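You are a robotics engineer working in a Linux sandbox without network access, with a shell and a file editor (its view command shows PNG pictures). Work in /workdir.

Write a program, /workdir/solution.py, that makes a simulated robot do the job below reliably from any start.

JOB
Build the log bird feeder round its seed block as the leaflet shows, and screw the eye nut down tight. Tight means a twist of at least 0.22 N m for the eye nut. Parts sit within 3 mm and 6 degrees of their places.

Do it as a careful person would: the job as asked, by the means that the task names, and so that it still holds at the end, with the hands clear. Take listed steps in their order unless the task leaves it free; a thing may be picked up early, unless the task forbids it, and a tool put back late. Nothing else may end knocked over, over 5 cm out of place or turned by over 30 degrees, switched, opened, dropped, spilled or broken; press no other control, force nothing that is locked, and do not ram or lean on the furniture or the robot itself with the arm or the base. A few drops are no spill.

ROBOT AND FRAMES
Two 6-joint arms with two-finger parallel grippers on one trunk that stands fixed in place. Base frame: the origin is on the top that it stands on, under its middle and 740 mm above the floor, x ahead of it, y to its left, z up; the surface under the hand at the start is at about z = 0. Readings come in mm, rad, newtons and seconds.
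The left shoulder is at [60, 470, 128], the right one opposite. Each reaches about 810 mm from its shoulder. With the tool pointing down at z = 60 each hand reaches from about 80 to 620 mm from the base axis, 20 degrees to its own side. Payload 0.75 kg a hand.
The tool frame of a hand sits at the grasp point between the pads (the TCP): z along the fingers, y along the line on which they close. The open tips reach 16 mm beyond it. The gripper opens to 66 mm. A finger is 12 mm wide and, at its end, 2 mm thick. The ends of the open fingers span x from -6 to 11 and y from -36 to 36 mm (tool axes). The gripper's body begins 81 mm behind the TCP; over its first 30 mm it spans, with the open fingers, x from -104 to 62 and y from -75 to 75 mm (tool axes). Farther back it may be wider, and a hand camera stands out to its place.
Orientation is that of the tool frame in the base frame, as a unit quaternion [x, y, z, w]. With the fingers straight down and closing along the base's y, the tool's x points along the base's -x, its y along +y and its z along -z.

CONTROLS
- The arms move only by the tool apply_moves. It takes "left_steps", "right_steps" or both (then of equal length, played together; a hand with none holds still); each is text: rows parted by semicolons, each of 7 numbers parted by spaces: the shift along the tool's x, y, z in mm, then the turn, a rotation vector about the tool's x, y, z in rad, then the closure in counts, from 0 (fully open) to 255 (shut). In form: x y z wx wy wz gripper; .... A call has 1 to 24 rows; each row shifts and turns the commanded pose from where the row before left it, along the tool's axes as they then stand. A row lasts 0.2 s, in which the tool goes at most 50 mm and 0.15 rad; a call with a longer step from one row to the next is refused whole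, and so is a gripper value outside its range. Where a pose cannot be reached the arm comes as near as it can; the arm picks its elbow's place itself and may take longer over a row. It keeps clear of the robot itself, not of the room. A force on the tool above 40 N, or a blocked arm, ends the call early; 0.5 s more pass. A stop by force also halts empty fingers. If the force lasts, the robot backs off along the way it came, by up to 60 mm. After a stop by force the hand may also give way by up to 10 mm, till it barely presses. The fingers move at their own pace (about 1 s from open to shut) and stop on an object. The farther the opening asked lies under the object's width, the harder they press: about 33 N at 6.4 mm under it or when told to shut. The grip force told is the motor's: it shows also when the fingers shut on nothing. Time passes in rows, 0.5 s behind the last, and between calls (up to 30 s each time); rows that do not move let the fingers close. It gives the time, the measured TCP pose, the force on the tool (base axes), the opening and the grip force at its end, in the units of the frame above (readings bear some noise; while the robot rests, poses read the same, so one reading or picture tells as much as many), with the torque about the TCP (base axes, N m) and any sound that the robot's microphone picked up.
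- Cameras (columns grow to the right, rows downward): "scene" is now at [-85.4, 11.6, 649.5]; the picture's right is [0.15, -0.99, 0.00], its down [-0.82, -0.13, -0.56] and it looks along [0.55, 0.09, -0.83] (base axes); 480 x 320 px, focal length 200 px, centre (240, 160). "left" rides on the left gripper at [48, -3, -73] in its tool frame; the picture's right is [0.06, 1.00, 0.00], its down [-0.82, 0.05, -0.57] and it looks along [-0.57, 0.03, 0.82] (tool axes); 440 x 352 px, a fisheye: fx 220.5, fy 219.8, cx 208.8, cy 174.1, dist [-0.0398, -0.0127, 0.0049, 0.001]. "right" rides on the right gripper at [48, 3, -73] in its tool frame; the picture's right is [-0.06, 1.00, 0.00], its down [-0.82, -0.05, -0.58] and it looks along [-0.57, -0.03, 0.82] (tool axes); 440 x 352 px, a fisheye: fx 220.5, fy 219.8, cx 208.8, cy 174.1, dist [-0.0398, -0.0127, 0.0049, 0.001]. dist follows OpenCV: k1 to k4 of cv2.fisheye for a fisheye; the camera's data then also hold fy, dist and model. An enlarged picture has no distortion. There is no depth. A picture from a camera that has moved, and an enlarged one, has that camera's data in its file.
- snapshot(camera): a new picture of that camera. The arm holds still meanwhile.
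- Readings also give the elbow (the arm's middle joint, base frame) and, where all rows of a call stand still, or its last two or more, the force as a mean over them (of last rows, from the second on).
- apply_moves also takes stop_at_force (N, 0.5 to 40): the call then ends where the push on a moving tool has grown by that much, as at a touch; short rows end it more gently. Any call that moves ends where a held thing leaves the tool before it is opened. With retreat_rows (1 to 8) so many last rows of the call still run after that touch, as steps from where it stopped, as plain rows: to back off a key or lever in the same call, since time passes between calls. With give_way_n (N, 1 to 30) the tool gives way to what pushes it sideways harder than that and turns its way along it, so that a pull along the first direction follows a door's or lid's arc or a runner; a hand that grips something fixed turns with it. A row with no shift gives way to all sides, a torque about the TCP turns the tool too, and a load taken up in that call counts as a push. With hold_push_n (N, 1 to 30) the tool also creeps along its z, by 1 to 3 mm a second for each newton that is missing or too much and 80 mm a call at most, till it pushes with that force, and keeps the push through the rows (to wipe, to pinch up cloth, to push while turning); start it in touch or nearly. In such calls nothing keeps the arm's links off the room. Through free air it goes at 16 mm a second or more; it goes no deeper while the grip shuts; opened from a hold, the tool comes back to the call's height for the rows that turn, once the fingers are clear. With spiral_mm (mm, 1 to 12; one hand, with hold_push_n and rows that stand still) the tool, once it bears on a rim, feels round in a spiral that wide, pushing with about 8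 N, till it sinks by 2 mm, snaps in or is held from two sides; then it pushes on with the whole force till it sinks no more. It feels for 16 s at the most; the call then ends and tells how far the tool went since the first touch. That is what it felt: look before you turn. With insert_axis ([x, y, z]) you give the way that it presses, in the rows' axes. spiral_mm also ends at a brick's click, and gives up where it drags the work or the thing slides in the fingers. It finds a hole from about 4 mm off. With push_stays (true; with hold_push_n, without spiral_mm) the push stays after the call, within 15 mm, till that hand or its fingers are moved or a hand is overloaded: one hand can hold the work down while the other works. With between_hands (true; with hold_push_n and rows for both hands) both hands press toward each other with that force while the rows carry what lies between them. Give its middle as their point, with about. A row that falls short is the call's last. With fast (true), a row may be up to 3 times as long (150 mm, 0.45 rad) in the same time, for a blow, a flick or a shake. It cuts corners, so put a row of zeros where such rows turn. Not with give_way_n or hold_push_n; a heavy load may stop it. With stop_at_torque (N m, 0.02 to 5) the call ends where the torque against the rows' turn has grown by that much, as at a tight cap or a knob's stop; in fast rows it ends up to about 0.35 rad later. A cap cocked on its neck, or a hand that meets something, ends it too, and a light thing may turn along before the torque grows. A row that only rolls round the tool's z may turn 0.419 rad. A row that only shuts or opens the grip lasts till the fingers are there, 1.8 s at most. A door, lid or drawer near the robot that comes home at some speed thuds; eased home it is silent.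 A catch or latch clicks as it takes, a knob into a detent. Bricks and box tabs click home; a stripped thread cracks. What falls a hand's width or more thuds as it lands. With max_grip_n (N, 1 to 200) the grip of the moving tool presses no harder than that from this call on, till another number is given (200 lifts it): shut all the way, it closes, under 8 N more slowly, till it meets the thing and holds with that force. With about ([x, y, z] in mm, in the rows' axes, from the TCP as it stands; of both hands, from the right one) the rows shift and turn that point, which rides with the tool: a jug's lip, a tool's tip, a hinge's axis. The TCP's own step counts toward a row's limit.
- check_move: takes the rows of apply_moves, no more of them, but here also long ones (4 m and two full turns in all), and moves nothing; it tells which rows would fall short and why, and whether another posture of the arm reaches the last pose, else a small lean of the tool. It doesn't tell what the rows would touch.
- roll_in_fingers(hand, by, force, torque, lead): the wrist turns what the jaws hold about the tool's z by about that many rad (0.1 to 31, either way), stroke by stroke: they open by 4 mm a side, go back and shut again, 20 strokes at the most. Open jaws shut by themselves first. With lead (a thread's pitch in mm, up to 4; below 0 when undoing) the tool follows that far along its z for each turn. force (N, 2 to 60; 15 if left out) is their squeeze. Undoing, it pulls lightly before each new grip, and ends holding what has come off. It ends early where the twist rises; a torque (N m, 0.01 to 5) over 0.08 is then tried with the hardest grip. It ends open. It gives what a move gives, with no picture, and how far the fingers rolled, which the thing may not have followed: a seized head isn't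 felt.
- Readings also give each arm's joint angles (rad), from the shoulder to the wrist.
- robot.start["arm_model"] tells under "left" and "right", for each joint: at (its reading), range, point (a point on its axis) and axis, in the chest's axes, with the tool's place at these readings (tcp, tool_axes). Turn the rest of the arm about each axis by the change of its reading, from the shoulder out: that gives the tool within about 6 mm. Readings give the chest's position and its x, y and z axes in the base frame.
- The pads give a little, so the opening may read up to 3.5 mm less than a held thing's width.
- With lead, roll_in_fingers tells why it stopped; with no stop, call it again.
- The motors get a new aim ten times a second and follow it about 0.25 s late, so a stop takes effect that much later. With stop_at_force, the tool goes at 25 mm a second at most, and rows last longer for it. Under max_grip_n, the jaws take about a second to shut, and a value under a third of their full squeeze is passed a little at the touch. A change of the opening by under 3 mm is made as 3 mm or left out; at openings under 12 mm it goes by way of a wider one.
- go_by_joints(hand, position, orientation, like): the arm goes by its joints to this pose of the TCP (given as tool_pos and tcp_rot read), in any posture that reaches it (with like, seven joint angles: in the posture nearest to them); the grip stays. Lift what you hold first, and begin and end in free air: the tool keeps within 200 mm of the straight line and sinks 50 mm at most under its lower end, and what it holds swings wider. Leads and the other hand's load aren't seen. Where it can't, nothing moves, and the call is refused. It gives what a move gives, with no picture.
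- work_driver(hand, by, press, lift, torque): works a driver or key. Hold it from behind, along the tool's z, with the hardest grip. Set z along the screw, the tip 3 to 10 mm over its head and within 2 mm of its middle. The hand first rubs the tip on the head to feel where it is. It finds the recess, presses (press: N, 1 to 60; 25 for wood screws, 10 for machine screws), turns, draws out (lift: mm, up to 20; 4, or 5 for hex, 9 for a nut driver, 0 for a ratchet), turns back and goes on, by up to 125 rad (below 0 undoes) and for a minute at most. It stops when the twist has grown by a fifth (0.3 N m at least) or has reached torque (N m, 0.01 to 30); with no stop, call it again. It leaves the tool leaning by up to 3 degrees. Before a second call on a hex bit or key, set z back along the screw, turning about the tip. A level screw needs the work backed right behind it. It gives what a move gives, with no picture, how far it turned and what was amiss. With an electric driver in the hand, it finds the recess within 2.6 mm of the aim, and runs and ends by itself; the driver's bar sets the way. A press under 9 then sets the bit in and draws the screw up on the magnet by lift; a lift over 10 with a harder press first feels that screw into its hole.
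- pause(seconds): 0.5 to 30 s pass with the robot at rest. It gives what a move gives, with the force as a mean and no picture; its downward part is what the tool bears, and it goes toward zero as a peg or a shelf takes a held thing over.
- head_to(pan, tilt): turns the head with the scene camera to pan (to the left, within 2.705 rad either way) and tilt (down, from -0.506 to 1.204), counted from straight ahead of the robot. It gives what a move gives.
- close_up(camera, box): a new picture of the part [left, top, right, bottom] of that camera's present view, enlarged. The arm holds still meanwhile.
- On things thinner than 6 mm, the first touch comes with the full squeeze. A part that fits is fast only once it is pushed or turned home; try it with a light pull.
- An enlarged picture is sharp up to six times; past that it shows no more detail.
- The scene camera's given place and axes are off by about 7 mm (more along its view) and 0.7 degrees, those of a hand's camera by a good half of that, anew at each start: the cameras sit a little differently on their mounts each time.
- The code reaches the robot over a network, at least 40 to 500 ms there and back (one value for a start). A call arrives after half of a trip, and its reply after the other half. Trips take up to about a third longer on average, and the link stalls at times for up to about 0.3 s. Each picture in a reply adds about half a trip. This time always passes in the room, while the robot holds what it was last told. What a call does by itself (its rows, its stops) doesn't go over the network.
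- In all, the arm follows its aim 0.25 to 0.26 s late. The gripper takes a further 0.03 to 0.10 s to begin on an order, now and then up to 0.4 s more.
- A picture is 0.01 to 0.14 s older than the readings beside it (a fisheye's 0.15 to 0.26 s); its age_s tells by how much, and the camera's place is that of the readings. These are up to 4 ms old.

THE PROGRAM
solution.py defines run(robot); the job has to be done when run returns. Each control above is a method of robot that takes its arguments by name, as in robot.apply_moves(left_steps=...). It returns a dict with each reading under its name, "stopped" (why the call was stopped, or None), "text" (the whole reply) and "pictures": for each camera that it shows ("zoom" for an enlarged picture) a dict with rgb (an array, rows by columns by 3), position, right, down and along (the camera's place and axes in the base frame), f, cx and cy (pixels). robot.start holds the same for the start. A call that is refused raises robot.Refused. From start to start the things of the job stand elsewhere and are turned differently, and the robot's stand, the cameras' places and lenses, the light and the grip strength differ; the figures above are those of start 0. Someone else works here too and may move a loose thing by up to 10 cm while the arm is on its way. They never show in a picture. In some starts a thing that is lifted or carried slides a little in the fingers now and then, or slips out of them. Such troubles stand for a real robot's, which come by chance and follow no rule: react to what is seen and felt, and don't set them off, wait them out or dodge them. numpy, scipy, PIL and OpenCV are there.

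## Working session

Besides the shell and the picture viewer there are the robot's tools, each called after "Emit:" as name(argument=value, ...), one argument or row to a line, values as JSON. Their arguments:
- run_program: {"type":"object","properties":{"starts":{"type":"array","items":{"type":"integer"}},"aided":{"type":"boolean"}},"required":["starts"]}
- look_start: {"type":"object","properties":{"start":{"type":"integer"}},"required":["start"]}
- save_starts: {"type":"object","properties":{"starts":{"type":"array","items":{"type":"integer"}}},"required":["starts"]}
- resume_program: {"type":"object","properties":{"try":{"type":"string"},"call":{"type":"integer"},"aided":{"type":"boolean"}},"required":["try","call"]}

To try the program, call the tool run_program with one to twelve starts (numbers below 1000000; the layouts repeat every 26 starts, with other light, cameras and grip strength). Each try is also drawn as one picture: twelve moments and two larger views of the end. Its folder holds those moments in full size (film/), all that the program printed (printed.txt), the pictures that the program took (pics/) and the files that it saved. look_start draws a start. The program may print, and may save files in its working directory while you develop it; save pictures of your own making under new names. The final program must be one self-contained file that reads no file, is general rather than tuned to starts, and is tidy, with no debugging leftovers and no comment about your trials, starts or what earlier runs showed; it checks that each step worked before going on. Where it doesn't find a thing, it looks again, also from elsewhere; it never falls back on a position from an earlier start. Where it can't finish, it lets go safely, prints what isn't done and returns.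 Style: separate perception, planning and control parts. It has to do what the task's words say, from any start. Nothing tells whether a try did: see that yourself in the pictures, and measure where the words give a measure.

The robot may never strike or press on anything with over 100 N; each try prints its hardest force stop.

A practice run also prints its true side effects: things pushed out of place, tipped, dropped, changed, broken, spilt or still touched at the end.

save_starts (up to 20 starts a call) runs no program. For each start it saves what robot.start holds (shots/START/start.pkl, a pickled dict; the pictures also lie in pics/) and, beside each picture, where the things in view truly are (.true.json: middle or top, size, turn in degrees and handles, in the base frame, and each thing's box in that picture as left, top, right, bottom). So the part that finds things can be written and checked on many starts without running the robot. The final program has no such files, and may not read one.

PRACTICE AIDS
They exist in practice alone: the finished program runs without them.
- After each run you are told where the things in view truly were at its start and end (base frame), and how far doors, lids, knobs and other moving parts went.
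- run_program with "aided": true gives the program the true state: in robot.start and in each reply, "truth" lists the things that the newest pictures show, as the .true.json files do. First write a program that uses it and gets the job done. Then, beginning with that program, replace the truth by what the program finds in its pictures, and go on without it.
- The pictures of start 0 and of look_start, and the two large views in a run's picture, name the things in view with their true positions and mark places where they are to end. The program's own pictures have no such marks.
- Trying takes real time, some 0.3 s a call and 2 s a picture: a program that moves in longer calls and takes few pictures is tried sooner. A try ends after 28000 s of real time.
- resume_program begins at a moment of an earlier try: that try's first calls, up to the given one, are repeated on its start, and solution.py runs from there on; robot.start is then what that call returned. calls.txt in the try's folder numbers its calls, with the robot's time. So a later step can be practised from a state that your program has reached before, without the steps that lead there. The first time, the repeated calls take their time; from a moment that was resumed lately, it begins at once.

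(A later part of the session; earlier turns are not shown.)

View /tmp/m.png

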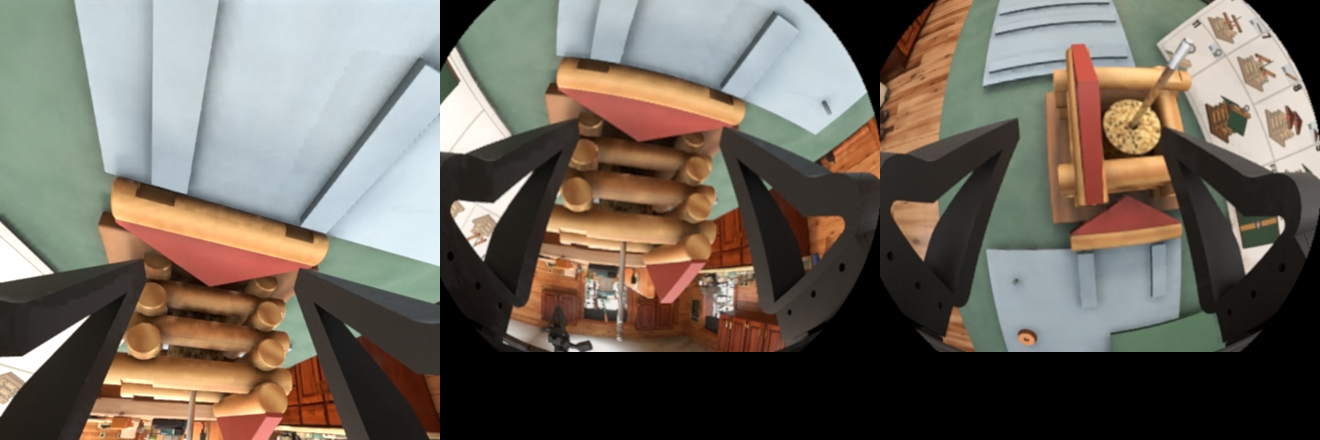

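```bash
cd /workdir && cat src/j_hands.py
```

```text
# ======================================================================================
# Control: handling the parts
# ======================================================================================

HARDEST = 200.0
TIGHT = 0.3


class Hands:
    """What the hands do with the parts, each step guided and checked by looks or by feel."""

    def __init__(self, rig, world, eyes):
        self.rig, self.world, self.eyes = rig, world, eyes
        self.gauges = {arm: TwistGauge() for arm in rig.arms}
        self.random = np.random.default_rng(0)

    def obstacles(self):
        """The surroundings, and the parts that no hand holds."""
        held = [arm.held for arm in self.rig.arms]
        return [body for body in (self.world.room, *self.world.parts) if body not in held]

    def space(self, arm, but=None):
        """The room that all things, but perhaps one, leave to an arm."""
        other = self.rig.other(arm)
        return Space([body for body in (*self.obstacles(), *other.bodies, other.held) if body not in (None, but)])

    def need_room(self, arm, goal, opening, but=None):
        """Make sure that there is still room for a hand at its goal, which a look may have changed."""
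        if clearance(arm.link, arm.drift.posture(goal)[None], opening, self.space(arm, but))[0] < -2:
            raise Trouble(f'there is no room for the {arm.side} hand')

    @staticmethod
    def rest_pose(arm):
        return tool_at((300, np.sign(arm.link.shoulder[1]) * 480, 290))

    def park(self, arm):
        if apart(arm.hand.pose, self.rest_pose(arm))[0] > 40:
            arm.travel(self.rest_pose(arm), self.space(arm))

    def back_off(self, arm):
        arm.glide(arm.hand.pose @ shift(z=-BACK_OFF))
        self.withdraw(arm)

    def withdraw(self, arm):
        """Draw a hand straight out from among things: upward if it holds a part, else backward."""
        if arm.held and arm.held.kind is NUT and apart(arm.held.pose, self.world.floor.pose @ shift(z=ROD_TOP))[0] < 6:
            self.leave_if_caught(arm)
        space = self.space(arm)
        if not arm.held and arm.closure == SHUT:
            arm.spread(arm.opening + 12)
        for _ in range(10 if arm.held else 2):
            goal = shift(z=25) @ arm.hand.pose if arm.held else arm.hand.pose @ shift(z=-20)
            posture, cost = strain(arm.link, goal)
            now, then = clearance(arm.link, np.array([arm.joints, posture]), arm.opening, space, arm.load())
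            nearer = then < (min(now - 3, 0) if arm.held else now - 1)
            if nearer or not np.isfinite(cost) or jumps([arm.joints, posture]) or now > (6 if arm.held else 15):
                return
            arm.glide(goal, pace=8.0, free=False)

    def orient(self, arm):
        """Learn anew where a hand truly is, from an overview; take another one unless it shows things clearly."""
        side = np.sign(arm.link.shoulder[1])
        overviews = [(400, 300, -10, -30), (430, 260, 0, -55), (380, 330, -15, -10)]
        for x, y, lean, toward in overviews + overviews[:1]:
            arm.drift.forget()
            arm.travel(tool_at((x, side * y, 230), lean, side * toward), self.space(arm))
            with contextlib.suppress(Trouble):
                if self.eyes.look(arm) > 0.68:
                    return

    def view(self, place, distance, part=None):
        """Bring an empty hand's camera so near to a place, where perhaps a part lies; return the arm."""
        blockers = [body for body in self.obstacles() if body is not part]
        plan = plan_view(self.rig.arms, place, distance, Space(self.obstacles()), blockers, self.random)
        if plan is None:
            return None
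        arm, goal = plan
        self.park(self.rig.other(arm))
        arm.travel(goal, self.space(arm))
        arm.spread(FULL_OPENING)
        return arm

    def approach(self, arm, station, **sights):
        """Go to a station near things; where the hand's place there is in doubt, look from farther back first."""
        for back in (130.0, 70.0):
            doubt = arm.drift.doubt(arm.drift.posture(station))
            if np.sqrt(np.trace(doubt[:3, :3])) > back / 14:
                stops = [shift(z=up) @ station @ shift(z=up - back) for up in (0, back / 2, back)]
                costs = stance_costs(arm.link, np.array([stops]), arm.opening, self.space(arm))
                if np.isfinite(costs.min()):
                    arm.travel(stops[np.argmin(costs)], self.space(arm))
                    self.eyes.look(arm, **sights)
        arm.travel(station, self.space(arm))

    def close_on(self, grip, helper=None, sink=0.0, force=None):
        """Bring the fingers round a part, guided by the hand's camera, and close them.

        With sink, the tips first go down onto the ground; they are eased off it if they stick there.
        """
        arm, part, tool = grip.arm, grip.part, grip.tool
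        part.sure = False
        arm.spread(grip.width + (10 if helper else 12))
        self.approach(arm, part.pose @ tool @ shift(z=-BACK_OFF), helper=helper)
        for _ in range(3):
            close = (part.middle, 45.0) if part.kind in (COLLAR, NUT) else None
            if self.eyes.look(arm, part, close=close, helper=helper) < part.kind.bar:
                raise Trouble(f'the {part.kind.name} is not where it was')
            self.need_room(arm, part.pose @ tool, arm.opening, part)
            station = part.pose @ tool @ shift(z=-BACK_OFF)
            distance, angle = apart(station, arm.hand.pose)
            if distance < 7 and angle < 5:
                break
            arm.travel(station, self.space(arm))
        arm.glide(part.pose @ tool @ shift(z=-14), within=2.0)
        arm.glide(part.pose @ tool, within=1.3)
        if sink:
            arm.glide(shift(z=-sink) @ part.pose @ tool, pace=4.0, free=False)
        arm.squeeze(force or part.kind.squeeze)
        for _ in range(4 if sink else 0):
            if arm.opening > grip.width + 2:
                arm.dip(-1.0)
                arm.squeeze(force or part.kind.squeeze)
        if abs(arm.opening + 1.5 - grip.width) > 4:
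            raise Trouble(f'the fingers have not closed on the {part.kind.name}')
        part.attach(arm.hand)
        arm.held, arm.width, part.sure = part, grip.width, True

    def take(self, grip):
        arm = grip.arm
        self.park(self.rig.other(arm))
        self.close_on(grip, sink=3.0 * (grip.part.kind is COLLAR and grip.part.pose[2, 2] > 0))
        arm.glide(shift(z=25) @ arm.hand.pose)
        self.withdraw(arm)

    def leave(self, arm, parent, local, room):
        """Let go of the held part, which then has this pose, opening by so much; and back off."""
        part = arm.held
        part.parent, part.local = parent, local
        arm.let_go(room)
        self.back_off(arm)
        return part

    def put_down(self, arm, place):
        """Lay the held part on a level top, in this pose."""
        place_in_air = shift(z=arm.held.kind.drop) @ place
        self.approach(arm, shift(z=25) @ place_in_air @ inverse(arm.held.local))
        with contextlib.suppress(Trouble):
            self.eyes.look(arm)
        arm.glide(shift(z=-3) @ place_in_air @ inverse(arm.held.local), pace=3.0, free=False)
        arm.held.sure = False
        self.leave(arm, None, place, 10)

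    def pinch(self, grip):
        """Lift the collar by its cone, which slides out of a firm grip; a light one holds it, if not every time."""
        arm, collar = grip.arm, grip.part
        for _ in range(8):
            self.close_on(grip, sink=4.0, force=4.0)
            stood = collar.pose
            with contextlib.suppress(Slip):
                arm.glide(shift(z=13) @ arm.hand.pose, pace=3.0, free=False)
                if arm.opening > 24:
                    return
                arm.glide(stood @ inverse(collar.local), pace=3.0, free=False)
            collar.parent, collar.local, arm.held = None, stood, None
        raise Trouble('the collar slides out of the fingers')

    def perch(self, collar):
        """Set the collar on a rail that is narrower than it, so that the fingers can reach past its rim."""
        plan = plan_perch(self.rig.arms, collar, rail_spots(self.world), Space(self.obstacles()))
        if plan is None:
            raise Trouble('there is no way to take the collar to a rail')
        grip, place = plan
        arm = grip.arm
        self.park(self.rig.other(arm))
        self.pinch(grip)
        arm.travel(shift(z=13) @ place @ inverse(collar.local), self.space(arm), pace=12.0)
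        rail = min(self.world.of(PARTS_TRAY, RACK), key=lambda part: apart(part.pose, place)[0])
        place = inverse(rail.pose) @ place
        self.eyes.look(arm, rail)
        arm.glide(shift(z=3) @ rail.pose @ place @ inverse(collar.local), pace=4.0, within=1.2)
        self.leave(arm, None, pose((*collar.position[:2], RAIL_TOP)), 12)

    def hand_over(self, giver, place, grip):
        """Hold the part at this place in the air, and have the other hand take it."""
        self.park(grip.arm)
        giver.travel(place @ inverse(giver.held.local), self.space(giver))
        self.eyes.look(giver)
        self.close_on(grip._replace(part=giver.held), giver)
        giver.let_go(10)
        self.back_off(giver)
        self.park(giver)

    def lose(self, arm):
        """Note that the held part has slipped: perhaps onto its seat, else to somewhere else."""
        part, arm.held, floor = arm.held, None, self.world.floor
        kind, seats = self.world.open_steps()[0]
        below = [seat for seat in seats if np.linalg.norm((part.pose - floor.pose @ seat)[:2, 3]) < 10]
        if below and kind is part.kind:
            part.parent, part.local, part.sure = floor, below[0], False
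        else:
            self.world.forget(part)

    def hover(self, arm, seat, height):
        return shift(z=height) @ self.world.floor.pose @ seat @ inverse(arm.held.local)

    def misfit(self, arm, seat, marks):
        """How far the marks of the held part are from their places."""
        return carry(arm.held.pose, marks) - carry(self.world.floor.pose @ seat, marks)

    def align(self, arm, seat, height, marks, within, **sights):
        """Look and correct, till the marks of the held part are within so many mm of straight above their places."""
        for _ in range(5):
            self.eyes.look(arm, **sights)
            if self.world.doubted():
                raise Trouble('the feeder has been disturbed')
            error = self.misfit(arm, seat, marks)
            if np.linalg.norm(error[:, :2], axis=1).max() < within and np.abs(error[:, 2] - height).max() < 2.0:
                return
            arm.settle(self.hover(arm, seat, height), 0.7 * within, carry(arm.held.local, marks))

    def release(self, arm, seat, helper=None):
        """Leave the held part on its seat, and see whether it sits right."""
        arm.held.sure = False
        self.eyes.judge(helper or arm, self.leave(arm, self.world.floor, seat, 7))

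    def lead(self, arm, place, depth):
        """The shift, in the floor's frame, that a dip by so many mm takes back at this place."""
        floor = self.world.floor.pose
        return shift(*(-depth * arm.swerve((floor @ place)[:3, 3]) @ floor[:3, :3]))

    def sink(self, arm, seat, marks, beyond):
        """Dip the held part so many mm beyond its seat; tell how high over it the part has stayed."""
        arm.dip(self.misfit(arm, seat, marks)[:, 2].mean() + beyond)
        return self.misfit(arm, seat, marks)[:, 2].mean()

    def lay(self, arm, seat):
        """Lay the held log or gable into the notches, anew while it stays high, and leave the wall upright."""
        part, marks = arm.held, [(-NOTCH_AT, 0, 0), (NOTCH_AT, 0, 0)]
        self.approach(arm, self.hover(arm, seat, 25))
        self.eyes.look(arm)
        self.need_room(arm, self.hover(arm, seat, 0), arm.width + 7)
        aim = self.lead(arm, seat, 6.0) @ seat
        for _ in range(3):
            arm.glide(self.hover(arm, aim, 8))
            self.align(arm, aim, 8, marks, 1.0)
            home = self.sink(arm, seat, marks, 2.0) < 1.0 or self.sink(arm, seat, marks, 5.0) < 1.8
            if home:
                break
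        if self.misfit(arm, seat, marks)[:, 2].mean() > 4:
            raise Trouble(f'the {part.kind.name} does not go into the notches')
        arm.settle(self.hover(arm, seat, 0), 1.9, carry(part.local, marks))
        self.release(arm, seat)
        part.sure = part.sure and home

    def watch(self, arm, seat):
        """Bring the other hand's camera to where it sees the held part come onto its seat; return that arm or None."""
        helper, is_nut = self.rig.other(arm), arm.held.kind is NUT
        angles = np.linspace(0, FIRST_TURN, 3 if is_nut else 1)
        seated = [self.hover(arm, seat @ turn(Z, -angle), 0) for angle in angles]
        stations = (arm.hand.pose, *seated, seated[-1] @ shift(z=-BACK_OFF))
        busy = [body for station in stations for body in arm.bodies_at(station, arm.opening)]
        height, distance = (ROD_TOP + 3, 170.0) if is_nut else (130.0, 260.0)
        space, place = Space([*self.obstacles(), *busy, arm.held]), carry(self.world.floor.pose, height * Z)
        across = is_nut * unit(place - arm.camera.position)
        plan = plan_view([helper], place, distance, space, busy, self.random, 62.0, across)
        if plan:
            helper.travel(plan[1], self.space(helper))
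            helper.spread(FULL_OPENING)
        return plan and helper

    def sight_rod(self, arm, above, rod, helper):
        """From beside a station above it, look past the held part at the tip of the rod."""
        aside = np.maximum(arm.camera.pose[:3, 1], (-1, -1, 0))
        stations = np.array([shift(*(aside * distance)) @ above for distance in (25, 15, 0)])
        costs = stance_costs(arm.link, stations[None], arm.opening, self.space(arm))
        arm.glide(stations[np.argmax(np.isfinite(costs))])
        for _ in range(2):
            self.eyes.look(arm, self.world.floor, close=(rod - 5 * Z, 35.0), helper=helper)

    def entries(self, arm, seat, depth):
        """Set the held part's hole on the tip of the rod and lower it by about so much, again and again.

        Each time, this yields the sights that guide it: for the roof and the nut, the other hand
        watches. After two misses the aim is varied in a widening spiral.
        """
        kind, floor = arm.held.kind, self.world.floor
        top, mouth, rod = entry_height(kind, seat), [kind.mouth * Z], carry(floor.pose, ROD_TOP * Z)
        self.approach(arm, self.hover(arm, seat, top + 15))
        helper = self.watch(arm, seat) if kind in (ROOF, NUT) else None
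        self.eyes.look(arm, helper=helper, head=(rod - 90 * Z, 150.0))
        close = {ROOF: (rod - 80 * Z, 125.0), COLLAR: (rod, 40.0), NUT: (rod + 8 * Z, 40.0)}.get(kind)
        sights = dict(helper=helper, head=(rod - 20 * Z, 110.0), close=close)
        self.need_room(arm, self.hover(arm, seat, kind.drop), arm.width + 7)
        lead = self.lead(arm, shift(z=ROD_TOP), 3.0)
        for attempt in range(8):
            if attempt and not np.isfinite(strain(arm.link, self.hover(arm, seat, top))[1]):
                break
            if kind in (COLLAR, NUT) and attempt % 3 == 0:
                self.sight_rod(arm, self.hover(arm, seat, top + 15), rod, helper)
            scatter = rotation(2.4 * attempt * Z)[0] * (attempt > 1) * (0.6 + 0.2 * attempt)
            aim = shift(*scatter) @ lead @ seat
            arm.glide(self.hover(arm, aim, top + 3))
            self.align(arm, aim, top + 3, mouth, 0.5, **sights)
            self.sink(arm, seat, mouth, depth + 3 - top)
            yield sights
        raise Trouble(f'the {kind.name} does not go over the rod')

    def thread(self, arm, seat):
        """Lower the held part down the rod onto its seat."""
        kind, top = arm.held.kind, entry_height(arm.held.kind, seat)
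        for sights in self.entries(arm, seat, 6.0):
            self.eyes.look(arm, **sights)
            error = self.misfit(arm, seat, [kind.mouth * Z])[0]
            if error[2] < top - 3 and np.linalg.norm(error[:2]) < 5:
                break
            arm.dip(error[2] - top - 5)
        for height in np.linspace(top, 12, int(top / 50) + 1)[1:]:
            arm.glide(self.hover(arm, seat, height), pace=10.0, free=False)
            self.eyes.look(arm)
        arm.glide(self.hover(arm, seat, kind.drop), pace=4.0, free=False)
        self.release(arm, seat, sights['helper'])

    def start_nut(self, arm, seat):
        """Set the nut on the rod and give it its first turn, till the thread has caught."""
        for _ in self.entries(arm, seat, 2.0):
            start, axis = self.hover(arm, seat, -5), self.world.floor.pose
            span = free_turn(arm.link, start, axis, FIRST_TURN, 2 * FIRST_TURN, self.space(arm))
            arm.trace(clockwise(start, axis, np.linspace(0, span, 30)), free=False)
            if self.leave_if_caught(arm):
                return

    def leave_if_caught(self, arm):
        """Pull lightly at the held nut, and leave it on the rod if it does not come up; tell whether it is left."""
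        height = arm.held.position[2]
        arm.dip(-14.0)
        if arm.held.position[2] < height + 4.5:
            arm.dip(0.0)
            self.leave_nut(arm, ROD_TOP - 2)
        return not arm.held

    def leave_nut(self, arm, height):
        floor = self.world.floor
        angle = heading((inverse(floor.pose) @ arm.held.pose)[:3, 0])
        self.leave(arm, floor, shift(z=height) @ turn(Z, angle), 15)

    def stroke(self, nut):
        """Turn the nut on by one hand's stroke, bearing down so that the feeder stays; tell whether it is tight."""
        plan = plan_stroke(self.rig.arms, nut, Space([body for body in self.obstacles() if body is not nut]))
        if plan is None:
            raise Trouble('no hand reaches the eye nut')
        grip, span = plan
        arm, gauge = grip.arm, self.gauges[grip.arm]
        self.park(self.rig.other(arm))
        self.close_on(grip, force=HARDEST)
        start, axis, height = arm.hand.pose, pose(nut.position), (inverse(self.world.floor.pose) @ nut.pose)[2, 3]
        span, angle, twists = free_turn(arm.link, start, axis, 9, span, self.space(arm)), 0.0, [0.0, 0.0]
        try:
            while angle < span and min(twists[-2:]) < TIGHT:
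                loaded = twists[-1] > TIGHT / 2
                step = (span - angle) / np.ceil((span - angle) / (12 if loaded else 26))
                arm.bear_down(30.0 if loaded else 20.0)
                arm.trace(clockwise(start, axis, angle + np.linspace(0, step, 8)[1:]), pace=30.0, free=False)
                angle = round(angle + step, 3)
                twists.append(gauge.twist(arm.hand.pose, arm.torque))
            arm.bear_down(0.0)
        finally:
            self.leave_nut(arm, height - angle / 360)
        return min(twists[-2:]) >= TIGHT
```

```bash
cd /workdir && cat src/h_control.py
```

```text
# ======================================================================================
# Control: the arms
# ======================================================================================

SHUT = 255


class Trouble(Exception):
    """A step has not worked out."""


class Refusal(Trouble):
    """The robot has refused a call, and has not moved."""


class Slip(Trouble):
    """The held part has left the fingers of an arm."""

    def __init__(self, arm):
        super().__init__(f'a part has slipped from the {arm.side} hand')
        self.arm = arm


class Drift:
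    """Where the hand truly is for given joint readings, as learnt from looks.

    The state is an offset for each joint, a shift and a turn of the arm's foot, and a twist
    of the hand that holds only near the posture of the last look. It is lost till it has been
    learnt from an overview, and again when looks fail one after another.
    """

    NEAR = np.diag([1.5] * 3 + [0.006] * 3) ** 2

    def __init__(self, plain):
        self.plain, self.link = plain, copy.copy(plain)
        self.forget()

    def forget(self):
        self.link.zero, self.link.shoulder, self.link.lean = self.plain.zero, self.plain.shoulder, self.plain.lean
        self.state, self.last, self.misses = np.zeros(18), np.zeros(6), 2
        self.covariance = np.diag([0.03] * 6 + [7.0] * 3 + [0.012] * 3 + [0.0] * 6) ** 2
        self.covariance[12:, 12:] = self.NEAR

    @property
    def lost(self):
        return self.misses > 1

    def _kept(self, joints):
        return np.exp(-np.linalg.norm((joints - self.last) * (2, 2, 2, 1, 1, 0.5)) ** 2)

    def hand(self, joints):
        return nudge(self.link.tool(joints), self._kept(joints) * self.state[12:])

    def posture(self, hand):
        near = self._kept(self.link.postures(hand)[0]) * self.state[12:]
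        return self.link.postures(nudge(hand, -near))[0]

    def _foresee(self, joints):
        """The hand's twist for each of the state's numbers, and the state's covariance, in this posture."""
        foot = np.eye(6)
        foot[:3, 3:] = np.cross(np.eye(3), self.link.tool(joints)[:3, 3] - self.link.shoulder).T
        keep = np.concatenate([np.ones(12), np.full(6, min(self._kept(joints), 0.95))])
        covariance = self.covariance * np.outer(keep, keep)
        covariance[12:, 12:] += (1 - keep[-1] ** 2) * self.NEAR
        return np.hstack([self.link.jacobian(joints), foot, np.eye(6)]), covariance

    def doubt(self, joints):
        """The covariance of the hand's pose."""
        basis, covariance = self._foresee(joints)
        return basis @ covariance @ basis.T

    def learn(self, joints, hand, doubt):
        """Take in a look that has put the hand at this pose, and has left this doubt."""
        basis, covariance = self._foresee(joints)
        before = basis @ covariance @ basis.T
        gain = covariance @ basis.T @ np.linalg.inv(before)
        error = offset(hand, self.hand(joints))
        self.state[12:] *= self._kept(joints)
        self.state += gain @ error
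        self.covariance, self.last, self.misses = covariance - gain @ (before - doubt) @ gain.T, joints, 0
        self.link.zero = self.state[:6].copy()
        self.link.shoulder, self.link.lean = self.plain.shoulder + self.state[6:9], rotation(self.state[9:12])
        self.state[12:] = offset(hand, self.link.tool(joints))


class Play:
    """How far each joint's command must lead it: by its sag, and by its friction in the way that it goes."""

    SCATTER = np.array([1.6, 2.2, 2.8, 3.3, 3.0, 3.3]) / 1000
    LEAST_MOVE = np.array([0.9, 0.9, 1.0, 2.4, 1.8, 3.5]) / 1000

    def __init__(self):
        self.state = np.array([[0, -12, -2, 0, -3, 0], [2.5, 14, 6, 2.5, 2.5, 3]]).T / 1000
        self.covariance = np.array([np.diag([0.012, 0.4 * friction]) ** 2 for friction in self.state[:, 1]])
        self.way = np.zeros(6)

    @property
    def sag(self):
        return self.state[:, 0]

    def loosen(self, change):
        """Allow for a change of the load that the joints bear."""
        self.covariance[:, 0, 0] += (change * np.array([0.15, 1, 1, 0.8, 0.6, 0.4])) ** 2

    def commands(self, start, postures):
        """Commands for these postures. A joint that need not move is left in the middle of its play."""
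        self.way, commands = np.zeros(6), []
        for posture in postures:
            moves = np.abs(posture - start) > self.LEAST_MOVE
            self.way, start = np.where(moves, np.sign(posture - start), self.way), np.where(moves, posture, start)
            commands.append(start + self.sag + self.way * self.state[:, 1])
        return np.array(commands)

    def learn(self, start, goal, end):
        """Take in where the joints have come to rest after a move through free air."""
        self.loosen(0.0007 + 0.012 * min(np.abs(goal - start).max(), 1.0))
        error = goal - end + 0.002 * self.way * (np.abs(end - start) < 0.0005)
        for k in np.flatnonzero((self.way != 0) | (np.abs(error) > 0.005)):
            basis = np.array([1, self.way[k] or -np.sign(error[k])])
            spread = self.covariance[k] @ basis
            gain = spread / (basis @ spread + self.SCATTER[k] ** 2)
            self.state[k] += gain * (error[k] + (self.way[k] - basis[1]) * self.state[k, 1])
            self.covariance[k] += np.diag([0, 0.0002 ** 2]) - np.outer(gain, spread)


class TwistGauge:
    """Tells the twist on a turned nut from the joints' friction, which shows in the same reading.

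    The friction is what was read on earlier strokes, with the hand at about the same heading.
    """

    def __init__(self):
        self.headings, self.readings = [], []

    def twist(self, hand, torque):
        now = heading(hand[:3, 2])
        near = [reading for at, reading in zip(self.headings, self.readings) if abs(wrapped(at - now)) < 15]
        self.headings.append(now)
        self.readings.append(torque[2])
        return torque[2] - (np.median(near) if len(near) > 2 else 0.4)


class Arm:
    """One arm: the bodies that stand for it, and its moves. Poses are true ones, not readings."""

    def __init__(self, rig, side):
        self.rig, self.side = rig, side
        start = rig.robot.start
        self.plain = Linkage(start['arm_model'][side], start['chest position'])
        self.drift = Drift(self.plain)
        self.link = self.drift.link
        self.hand = Body(np.eye(4))
        self.held, self.width, self.closure = None, 0.0, 0
        self.play = Play()
        self.read(start)
        self.aim, self.aim_known, self.weight = self.plain.tool(self.joints), False, 0.0
        reading = pose(start[side + '_tool_pos'], Rotation.from_quat(start[side + '_tcp_rot']).as_matrix())
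        self.camera = Camera(inverse(reading) @ given_pose(start['pictures'][side]), self.hand)

    def read(self, reply):
        self.joints = np.array(reply[self.side + '_joint angles'])[Linkage.REAL]
        self.opening, self.torque = reply[self.side + '_opening'], reply.get(self.side + '_torque')
        self.hand.pose = self.drift.hand(self.joints)
        self.bodies = gripper_bodies(self.hand, self.opening) + limb_bodies(self.link, self.joints)
        self.tips, self.roots, self.palm = self.bodies[:2], self.bodies[2:4], self.bodies[4]

    def load(self):
        """The dots of what the hand holds, in its own frame; or None."""
        return self.held and carry(self.held.local, self.held.kind.dots)

    def bodies_at(self, hand, opening):
        return gripper_bodies(Body(hand), opening) + limb_bodies(self.link, self.drift.posture(hand))

    def _rows(self, aims):
        """Rows that take the commanded pose through these poses, split where a step is too long."""
        rows = []
        for aim in aims:
            distance, angle = apart(aim, self.aim)
            count = int(max(distance / 48, angle / 8.3)) + 1
            start, twist = self.aim, offset(aim, self.aim)
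            for k in range(1, count + 1):
                target = nudge(start, twist * k / count)
                step, self.aim = inverse(self.aim) @ target, target
                rows.append(' '.join(f'{value:.5f}' for value in [*step[:3, 3], *rotvec(step)]) + f' {self.closure}')
        return rows

    def send(self, aims, **options):
        """Play the rows for these commanded poses."""
        rows = self._rows(aims)
        for first in range(0, len(rows), 24):
            steps = {self.side + '_steps': ';'.join(rows[first:first + 24])}
            self._heed(self.rig.call('apply_moves', **steps, **options))

    def lose_aim(self):
        self.aim, self.aim_known, self.weight = self.plain.tool(self.joints + self.play.sag), False, 0.0

    def renew_aim(self, aim=None):
        """In free air, make the commanded pose known again: where the hand is, or at a new aim."""
        aim = self.plain.tool(self.joints + self.play.sag) if aim is None else aim
        like = np.zeros(7)
        like[Linkage.REAL] = self.plain.postures(aim)[0]
        reply = self.rig.call('go_by_joints', hand=self.side, position=aim[:3, 3].tolist(),
                              orientation=Rotation.from_matrix(aim[:3, :3]).as_quat().tolist(), like=like.tolist())
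        self.aim, self.aim_known = aim, True
        self._heed(reply)

    def _heed(self, reply):
        """Raise the trouble, if any, that the reply to a move tells of."""
        stopped = reply['stopped'] or 'out of reach' * ('out of reach' in reply['text'])
        if stopped:
            self.lose_aim()
        if self.held and ('left the tool' in stopped or self.opening < self.width - 5.5):
            raise Slip(self)
        if stopped:
            raise Trouble(f'the {self.side} arm was stopped: {stopped}')

    def _paced(self, postures, pace):
        """Postures for the rows of a move along these, at up to pace mm a row, gentle at both ends."""
        places = carry(self.plain.tool(postures), [(0, 0, 0), (0, 0, -200), (150, 0, 0)])
        steps = np.maximum(np.linalg.norm(np.diff(places, axis=0), axis=2).max(axis=1),
                           200 * np.abs(np.diff(postures, axis=0)).max(axis=1))
        along = np.concatenate([[0], np.cumsum(steps + 1e-6)])
        count = int(along[-1] / pace + min(along[-1] / 8, 2.5)) + 1
        speeds = np.minimum(np.minimum(np.arange(count), np.arange(count)[::-1]) + 1, 3)
        at = along[-1] * np.cumsum(speeds) / speeds.sum()
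        return np.column_stack([np.interp(at, along, column) for column in postures.T])

    def follow(self, postures, pace=30.0, free=True):
        """Move through these postures. In free air, learn from where the joints come to rest."""
        start, goal, low, high = self.joints, postures[-1], self.link.low + 0.01, self.link.high - 0.01
        if free and np.any((goal < low + 0.01) | (goal > high - 0.01)):
            raise Trouble(f'a joint of the {self.side} arm is at the end of its range')
        commands = self.play.commands(start, self._paced(np.vstack([start, postures]), pace))
        aims = shift(z=-self.weight) @ self.plain.tool(np.clip(commands, low, high))
        self.send([*aims, aims[-1]])
        if free and np.abs(goal - self.joints).max() > 0.07:
            self.play = Play()
            self.lose_aim()
            raise Trouble(f'the {self.side} arm has fallen short')
        if free:
            self.play.learn(start, goal, self.joints)

    def trace(self, poses, pace=15.0, free=True):
        """Move the hand through these poses."""
        postures = np.array([self.drift.posture(p) for p in poses])
        if jumps([self.joints, *postures]):
            raise Trouble(f'the {self.side} wrist is at the end of its range')
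        if self.link.postures(np.array(poses))[1].max() > 606:
            raise Trouble(f'the {self.side} arm does not reach so far')
        self.follow(postures, pace, free)

    def glide(self, goal, pace=15.0, within=None, free=True):
        """Move the hand straight to a pose, and then correct it till it is within so many mm."""
        self.trace(line(self.hand.pose, goal)[1:], pace, free)
        if within:
            self.settle(goal, within)

    def settle(self, goal, within, marks=((0, 0, 0), (0, 0, -40), (0, 40, 0))):
        """Correct the hand till some points of it are within so many mm across, and twice that in height."""
        for attempt in range(10):
            error = (carry(goal, marks) - carry(self.hand.pose, marks)) * (1, 1, 0.5)
            if np.linalg.norm(error, axis=1).max() < within * (1 + attempt / 10):
                return
            self.trace([goal])

    def travel(self, goal, space, pace=None):
        """Take the hand to a pose by a free path."""
        if not self.aim_known:
            with contextlib.suppress(Refusal):
                self.renew_aim()
        corners = Path(self.link, self.joints, self.drift.posture(goal), self.opening, space, self.load()).find()
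        if corners is None:
            raise Trouble(f'no free path for the {self.side} arm')
        postures = np.vstack([np.linspace(a, b, 20)[1:] for a, b in zip(corners, corners[1:])])
        self.follow(postures, pace or (25.0 if self.held else 35.0))

    def dip(self, depth):
        """Lower the hand by the shoulder alone. The other joints are held by their friction, and so add no scatter."""
        step = np.eye(6)[1] * depth / -self.link.jacobian(self.joints)[2, 1]
        self.follow((self.joints + step)[None], pace=3.0, free=False)

    def swerve(self, place):
        """How far a place that rides on the hand goes sideways for each mm of a dip."""
        twist = self.link.jacobian(self.joints)[:, 1]
        way = twist[:3] + np.cross(twist[3:], place - self.hand.position)
        return way * (1, 1, 0) / -way[2]

    def bear_down(self, weight):
        """Aim so many mm below the hand's way from now on: each mm presses with about 0.4 N."""
        change, self.weight = weight - self.weight, weight
        if change:
            self.send([shift(z=-change * share) @ self.aim for share in (0.5, 1.0)])

    def spread(self, opening):
        """Set the fingers so far apart."""
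        self.closure = int(round(SHUT * (1 - np.clip(opening / FULL_OPENING, 0, 1))))
        self.send([self.aim] * 2)

    def let_go(self, room):
        """Open the fingers so much wider than the held part, and return that part."""
        part, self.held = self.held, None
        self.spread(self.width + room)
        return part

    def squeeze(self, force):
        self.closure = SHUT
        self.send([self.aim] * 3, max_grip_n=force)


class Rig:
    """The robot with its two arms, whose bodies follow every reply."""

    def __init__(self, robot):
        self.robot = robot
        self.arms = [Arm(self, 'left'), Arm(self, 'right')]

    def call(self, control, **arguments):
        try:
            reply = getattr(self.robot, control)(**arguments)
        except self.robot.Refused as refusal:
            raise Refusal(f'{control} was refused: {refusal}') from refusal
        for arm in self.arms:
            if arm.side + '_joint angles' in reply:
                arm.read(reply)
        return reply

    def other(self, arm):
        return self.arms[arm is self.arms[0]]

    def bodies(self):
        return [body for arm in self.arms for body in arm.bodies]
```

```bash
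cd /workdir && cat src/i_looks.py
```

```text
# ======================================================================================
# Perception: looking through the robot's cameras
# ======================================================================================

# The share of a part's outline that shows, how far off its seat it is (1: just too far), and its pose on the floor.
Finding = collections.namedtuple('Finding', 'share askew local')


class Eyes:
    """Takes pictures, and brings the world and the hands into line with them."""

    BARS = (0.72, 0.66, 0.6, 0.52)

    def __init__(self, rig, world):
        self.rig, self.world = rig, world
        self.head = self.wide = None

    def _picture(self, camera, box=None):
        if box is None:
            return self.rig.call('snapshot', camera=camera)['pictures'][camera]
        return self.rig.call('close_up', camera=camera, box=[int(edge) for edge in box])['pictures']['zoom']

    def _close_view(self, name, whole, centre, radius):
        """An enlarged view of a ball of space, from the camera that took the whole view."""
        middle = whole.project(centre)
        half = max(radius * whole.focal[0] / np.linalg.norm(centre - whole.position), 27)
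        half = np.minimum(np.array([1.5 if name == 'scene' else 1, 1]) * int(min(half, 130)), whole.size // 2)
        middle = np.clip(middle, half, whole.size - half).round()
        return View(self._picture(name, [*(middle - half), *(middle + half)]), whole.parent)

    def _panorama(self):
        """Six enlarged pictures of the table, joined into one view."""
        tile = np.array([3, 2]) * min(int(self.wide.focal[0] / 5), 53)
        top = self.wide.project(np.array([760.0, 0, 70]))[1]
        corner = np.clip([self.wide.size[0] / 2 - 1.5 * tile[0], top], 0, self.wide.size - tile * (3, 2)).astype(int)
        rows = [[self._picture('scene', [*(corner + tile * (i, j)), *(corner + tile * (i + 1, j + 1))])
                 for i in range(3)] for j in range(2)]
        joined = np.vstack([np.hstack([picture['rgb'] for picture in row]) for row in rows])
        return View(dict(rows[0][0], rgb=joined), self.head)

    def _robot_in(self, view):
        """The bodies of the robot that may show in a view."""
        own = [arm.palm for arm in self.rig.arms if view.rides_on(arm.hand)]
        return [body for body in self.rig.bodies() if body not in own]

    def blockers(self, view):
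        """All that may hide something from a view."""
        return [self.world.table, *self.world.parts, *self._robot_in(view)]

    def calibrate_hand(self, arm):
        """Find where the hand's camera sits, from the fingertips at several openings.

        For the first, rough fit all that is dark gets one shade, so that only the fingers' outline shows.
        """
        camera, shots = arm.camera, []
        camera.balance(self._picture(arm.side))
        for opening in (25.0, 45.0, FULL_OPENING):
            arm.spread(opening)
            shots.append((self._picture(arm.side, (100, 80, 320, 300)), arm.tips, arm.roots))
        given, options = camera.local, []
        for (x, y), level in itertools.product(((0, 0), (5, 0), (-5, 0), (0, 5), (0, -5)), (105, 130, 85)):
            camera.local = given
            fit = Fit([(View(camera.flattened(picture, level), camera), *fingers) for picture, *fingers in shots],
                      {camera: information(4.0, 0.4)})
            camera.local = shift(x, y) @ given
            share = fit.run((24, 16, 12, 8, 5, 3)).support(*(body for _, tips, _ in shots for body in tips))[0]
            options.append((share, camera.local))
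            if share > 0.75:
                break
        camera.local = max(options, key=lambda option: option[0])[1]
        fit.sights = [(View(picture, camera), *fingers) for picture, *fingers in shots]
        fit.run((2, 1, 1))

    def first_survey(self):
        """Find all things from the head; turn it and start anew while one of the fixtures is missing."""
        for pan, tilt in ((0.0, 0.9), (0.1, 0.82), (-0.1, 0.96)):
            self.rig.call('head_to', pan=pan, tilt=tilt)
            self._survey_anew()
            if not any(self.world.lacks(kind) for kind in FIXTURES):
                return
        if self.world.lacks(FLOOR):
            raise Trouble('the feeder floor is not in sight')

    def _survey_anew(self):
        """Set up the head camera by the things that stand on the table, and find the parts."""
        world, picture = self.world, self._picture('scene')
        self.head = Camera(given_pose(picture))
        self.head.balance(picture)
        self.wide = View(picture, self.head)
        view = self._panorama()
        world.table, world.parts = find_table(self.wide), []
        if not world.discover(view, (RACK, FLOOR), self.rig.bodies(), (0.7, 0.6, 0.5)):
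            return
        ahead = self.head.pose[:3, 2]
        along = shift(*(ahead * np.mean([part.position[2] for part in world.parts]) / -ahead[2]))
        for body in (self.head, *world.parts):
            body.pose = along @ body.pose
        self._settle(view, world.parts, [], information(12.0, 0.7))
        world.table = find_table(self.wide)
        world.room = surroundings(world.table)
        for leaflet in world.discover(self.wide, (LEAFLET,), self.rig.bodies(), (0.75, 0.6, 0.4)):
            lower(leaflet, self.head.position, [])
        world.discover(view, KINDS[1:], self.rig.bodies(), self.BARS)
        for tray in world.of(PARTS_TRAY):
            standing = [gable for gable in world.of(GABLE) if gable.pose[2, 2] > 0.9]
            if sum(carry(inverse(tray.pose), gable.position)[1] for gable in standing) > 0:
                tray.pose = tray.pose @ turn(Z, 180)
        self._settle(view, world.of(*KINDS[1:]), world.of(FLOOR, RACK, PARTS_TRAY), information(5.0, 0.5))
        for part in world.of(LOG, GABLE, ROOF):
            on_rails = abs(part.position[2] - RAIL_TOP - NOTCH_FLAT) < 1.2
            part.sure = part.pose[2, 2] > 0.9 and (part.kind is ROOF or on_rails)

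    def _settle(self, view, parts, grounds, head_belief=None):
        """Put these parts down on the grounds, and fit them (and perhaps the head camera) to a view."""
        for part in sorted(parts, key=lambda part: part.kind not in FIXTURES):
            lower(part, view.position, grounds)
        free = {part: rest_belief(part.kind) for part in parts}
        if head_belief is not None:
            free[self.head] = head_belief
        return Fit([(view, parts, self.blockers(view))], free).run((4.0, 2.0, 1.5))

    def _discover(self, view, kinds, bars):
        """Add and return the lacking parts of these kinds that a view shows, and still shows once they are put down."""
        world = self.world
        grounds = [part for part in world.parts if part.sure and part.kind is not LEAFLET]
        found = world.discover(view, kinds, self._robot_in(view), bars)
        fit = found and self._settle(view, found, grounds)
        false = [part for part in found
                 if weighed(fit.support(part)) < part.kind.bar - 0.1 or not on_table(world.table, part)]
        world.parts = [part for part in world.parts if part not in false]
        return [part for part in found if part not in false]

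    def survey(self):
        """From the head: follow the feeder if it has moved, forget what has gone and find what is lacking."""
        world, view = self.world, self._panorama()
        parts, feeder = world.loose(), world.feeder()
        free = {part: rest_belief(part.kind, 0.05, 3.0, 3.0) for part in (*parts, world.floor)}
        free[self.head] = information(2.5, 0.2)
        traced = [*parts, *feeder, *world.of(RACK, PARTS_TRAY)]
        fit = Fit([(view, traced, self.blockers(view))], free).run((4.0, 2.0, 1.5))
        gone = [part for part in parts
                if fit.support(part)[0] < part.kind.bar and fit.support(part)[1] > 0.8 * part.kind.size]
        share = fit.support(*feeder)[0]
        fit.undo([part for part in parts if apart(part.local, fit.belief[part])[0] < 5])
        for part in gone:
            world.forget(part)
        if share < 0.55:
            self._follow_feeder(view, share)
        self._discover(view, [kind for kind in KINDS if kind not in FIXTURES], self.BARS)
        world.stale = False

    def _follow_feeder(self, view, share):
        """Seek the feeder round its last place; take the new place if more of its outline shows there."""
        feeder, blockers = self.world.feeder(), self.blockers(view)
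        floor, before = feeder[0], feeder[0].pose
        floor.pose = best_slide(view, feeder, blockers, before, 112.0, 90.0)[0]
        fit = Fit([(view, feeder, blockers)], {floor: rest_belief(FLOOR)}).run((6.0, 3.0, 1.5))
        if fit.support(*feeder)[0] < share + 0.05:
            floor.pose = before

    def explore(self, arm, kind, place):
        """From the hand: find parts of a kind round a place, anew unless one is clearly as it was thought to be."""
        for part in self.world.loose(kind):
            if not part.sure and np.linalg.norm(part.middle - place) < 30:
                if kind is NUT:
                    self.world.forget(part)
                elif self._confirm(arm, part, 0.68):
                    return
        self.look(arm)
        for part in self._discover(View(self._picture(arm.side), arm.camera), [kind], self.BARS[-1:] * 2):
            if np.linalg.norm(part.middle - place) < 50 + kind.size / 4:
                self._confirm(arm, part, kind.bar + 0.05)

    def _confirm(self, arm, part, bar):
        """Look closely at a part. It becomes sure if such a share of its outline shows, and is forgotten if not."""
        part.sure = self.look(arm, part, close=(part.middle, 0.6 * part.kind.size + 15), variants=part.mix_ups) > bar
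        if not part.sure:
            self.world.forget(part)
        return part.sure

    def judge(self, arm, part):
        """Look at a part of the feeder, which becomes sure if it clearly sits right; return what was found."""
        seat, kind = part.local, part.kind
        variants = [turn(Z, angle) for angle in range(20, 180, 20)] if kind is NUT else ()
        share = self.look(arm, part, close=(part.middle, 45.0) if kind in (COLLAR, NUT) else None, variants=variants)
        found, askew = part.local, 0.0
        if kind is not NUT:
            error, part.local = offset(found, seat), seat
            askew = max(np.linalg.norm(error[:2]) / 2.7, abs(error[2]) / (2.5 + kind.drop),
                        np.linalg.norm(error[3:]) / (5 * DEG))
        part.sure = share > 0.45 and askew < 0.85
        return Finding(share, askew, found)

    def _sight(self, view):
        """The parts that lie in a view, with all that may hide them."""
        parts = [part for part in self.world.parts if part.kind is not LEAFLET
                 and view.shows(view.project(carry(part.pose, part.kind.dots))).any()]
        return view, parts, self.blockers(view)

    def _belief(self, part):
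        """How firmly a part that is being worked on is taken to be where it was."""
        if part.parent is None:
            return rest_belief(part.kind, slip=4.0, swing=4.0, tilt=3.0 if part.pose[2, 2] > 0.98 else 6.0)
        if part.parent is not self.world.floor:
            return information((1.5, 0.5, 1.5), (1.5, 3.0, 1.5), part.parent.pose)
        return information((0.3, 0.3, 1.0), (0.2, 0.2, 10.0)) if part.kind is NUT else information(2.0, 3.0)

    def look(self, arm, target=None, close=None, helper=None, head=None, variants=()):
        """Fit the hand, what it holds, the feeder and the target to new pictures.

        Returns the share of the target's outline that shows, or without a target that of all things.
        close and head are balls (centre, radius) to enlarge in the hand's and the head's camera; helper
        is the other arm, whose camera then looks too; variants are other turns that the target may have.
        With the floor as the target, the roof and the collar are fitted anew in their play round the rod.
        """
        world, arms = self.world, [arm, helper] if helper else [arm]
        wholes = [View(self._picture(each.side), each.camera) for each in arms]
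        closes = [self._close_view(each.side, whole, *close) for each, whole in zip(arms, wholes) if close]
        sights = [self._sight(view) for view in wholes + closes]
        from_head = [self._sight(self._close_view('scene', self.wide, *head))] if head else []
        seen = list(dict.fromkeys(part for _, parts, _ in sights + from_head for part in parts))
        worked = [part for part in seen if part is target or any(part is each.held for each in self.rig.arms)]
        others = [part for part in world.loose() if part in seen and part is not target]
        free = {each.hand: np.linalg.inv(each.drift.doubt(each.joints)) for each in arms}
        free.update({part: information(2.0, 2.0) for part in others})
        free[world.floor] = information((2.0, 2.0, 0.1), (0.1, 0.1, 0.7))
        laid = [part for part in world.feeder()
                if part in seen and part is not target and part.kind in (SEED_BLOCK, LOG, GABLE)]
        free.update({part: information((0.8, 0.8, 0.2), (0.2, 0.2, 0.8)) for part in laid})
        free.update({part: self._belief(part) for part in worked})
        if target is world.floor:
            free.update({part: information(1.5, 2.0) for part in world.feeder() if part.kind in (ROOF, COLLAR)})
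        if head:
            free[self.head] = information(2.5, 0.2)
        for each, whole in zip(arms, wholes):
            self._swing_hand(each, whole, seen)
        fit = Fit(sights + from_head, free).run((8.0, 4.0, 2.0, 1.2))
        supports, (share, length) = {part: fit.support(part) for part in seen}, fit.support(*seen)
        fit.undo(others + laid + [self.head] * bool(head))
        if share < 0.38 and length > 200:
            fit.undo(free)
            arm.drift.misses += 1
            raise Trouble(f'the {arm.side} camera does not show things where they should be')
        for each in arms:
            each.drift.learn(each.joints, each.hand.pose, fit.covariance_of(each.hand))
        for part in others:
            if part.sure and supports[part][0] < 0.25 and supports[part][1] > 200:
                part.sure, world.stale = False, True
        for part in laid:
            if supports[part][0] < 0.18 and supports[part][1] > 300 and world.of(ROOF) == world.loose(ROOF):
                for each in (part, *world.above(part)):
                    each.sure = False
        for part in worked:
            if part.kind in (LOG, GABLE) and part.parent:
                supports[part] = self._find_notches(sights, part, part.parent.pose @ fit.belief[part])
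            if part.kind not in FIXTURES:
                supports[part] = self._reconsider(sights, part, supports[part], variants if part is target else ())
            if part.kind is LOG:
                mend_roll(sights, part, 0.05 if close else 0.35 if part is arm.held else 0.2)
        if arm.held in seen and supports[arm.held][0] < arm.held.kind.bar / 1.5 and supports[arm.held][1] > 200:
            raise Trouble(f'the {arm.held.kind.name} has shifted in the fingers')
        return weighed(supports.get(target, (0.0, 0.0)), 250.0 if close else 100.0) if target else share

    def _swing_hand(self, arm, view, seen):
        """Where the hand's lean is in much doubt, find it roughly by the colours."""
        doubt = np.sqrt(np.diag(arm.drift.doubt(arm.joints))[3:].sum()) / DEG
        resting = [part for part in seen if not part.rides_on(arm.hand)]
        if doubt > 1.5 and resting:
            wrist = carry(arm.hand.pose, -150 * Z)
            swing_into_place([view], arm.hand, wrist, resting, self.blockers(view), min(2.5 * doubt, 7.0))

    def _find_notches(self, sights, part, before):
        """A log's outline hardly shows where it is lengthwise: try it at several places along its former one."""
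        starts = [before @ shift(x=along) for along in (0, -3, 3, -6, 6)]
        return best_fit(sights, part, [*starts, part.pose], self._belief(part), (2.0, 1.2))

    def _reconsider(self, sights, part, support, variants):
        """Try a fitted part also where it may have slid or been pushed to, and in other turns; return its support."""
        starts = [part.pose] + [part.pose @ variant for variant in variants]
        held = part.parent not in (None, self.world.floor)
        frame = part.parent.pose @ turn(X, 90) if held else pose(part.middle)
        if part.kind is NUT and held and support[0] < 0.68:
            slips = [shift(x, y) @ turn(Z, angle) for x in (0, -4, 4) for y in (0, -4, 4) for angle in (0, -12, 12)]
            starts = frame @ slips @ inverse(frame) @ part.pose
            return best_fit(sights, part, starts, self._belief(part), (12.0, 6.0, 3.0, 1.2))
        if part.kind is not NUT and (part.parent is not self.world.floor or part.kind.mouth is None):
            view, _, blockers = sights[0]
            reach, degrees = (15.0, 12.0) if support[0] > 0.5 else (24.0, 48.0)
            elsewhere, gain = best_slide(view, [part], blockers, frame, reach, degrees)
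            starts += [elsewhere] if gain > 0.05 else []
        if len(starts) == 1:
            return support
        return best_fit(sights, part, starts, self._belief(part), lead=0.08 if held else 0.02)
```

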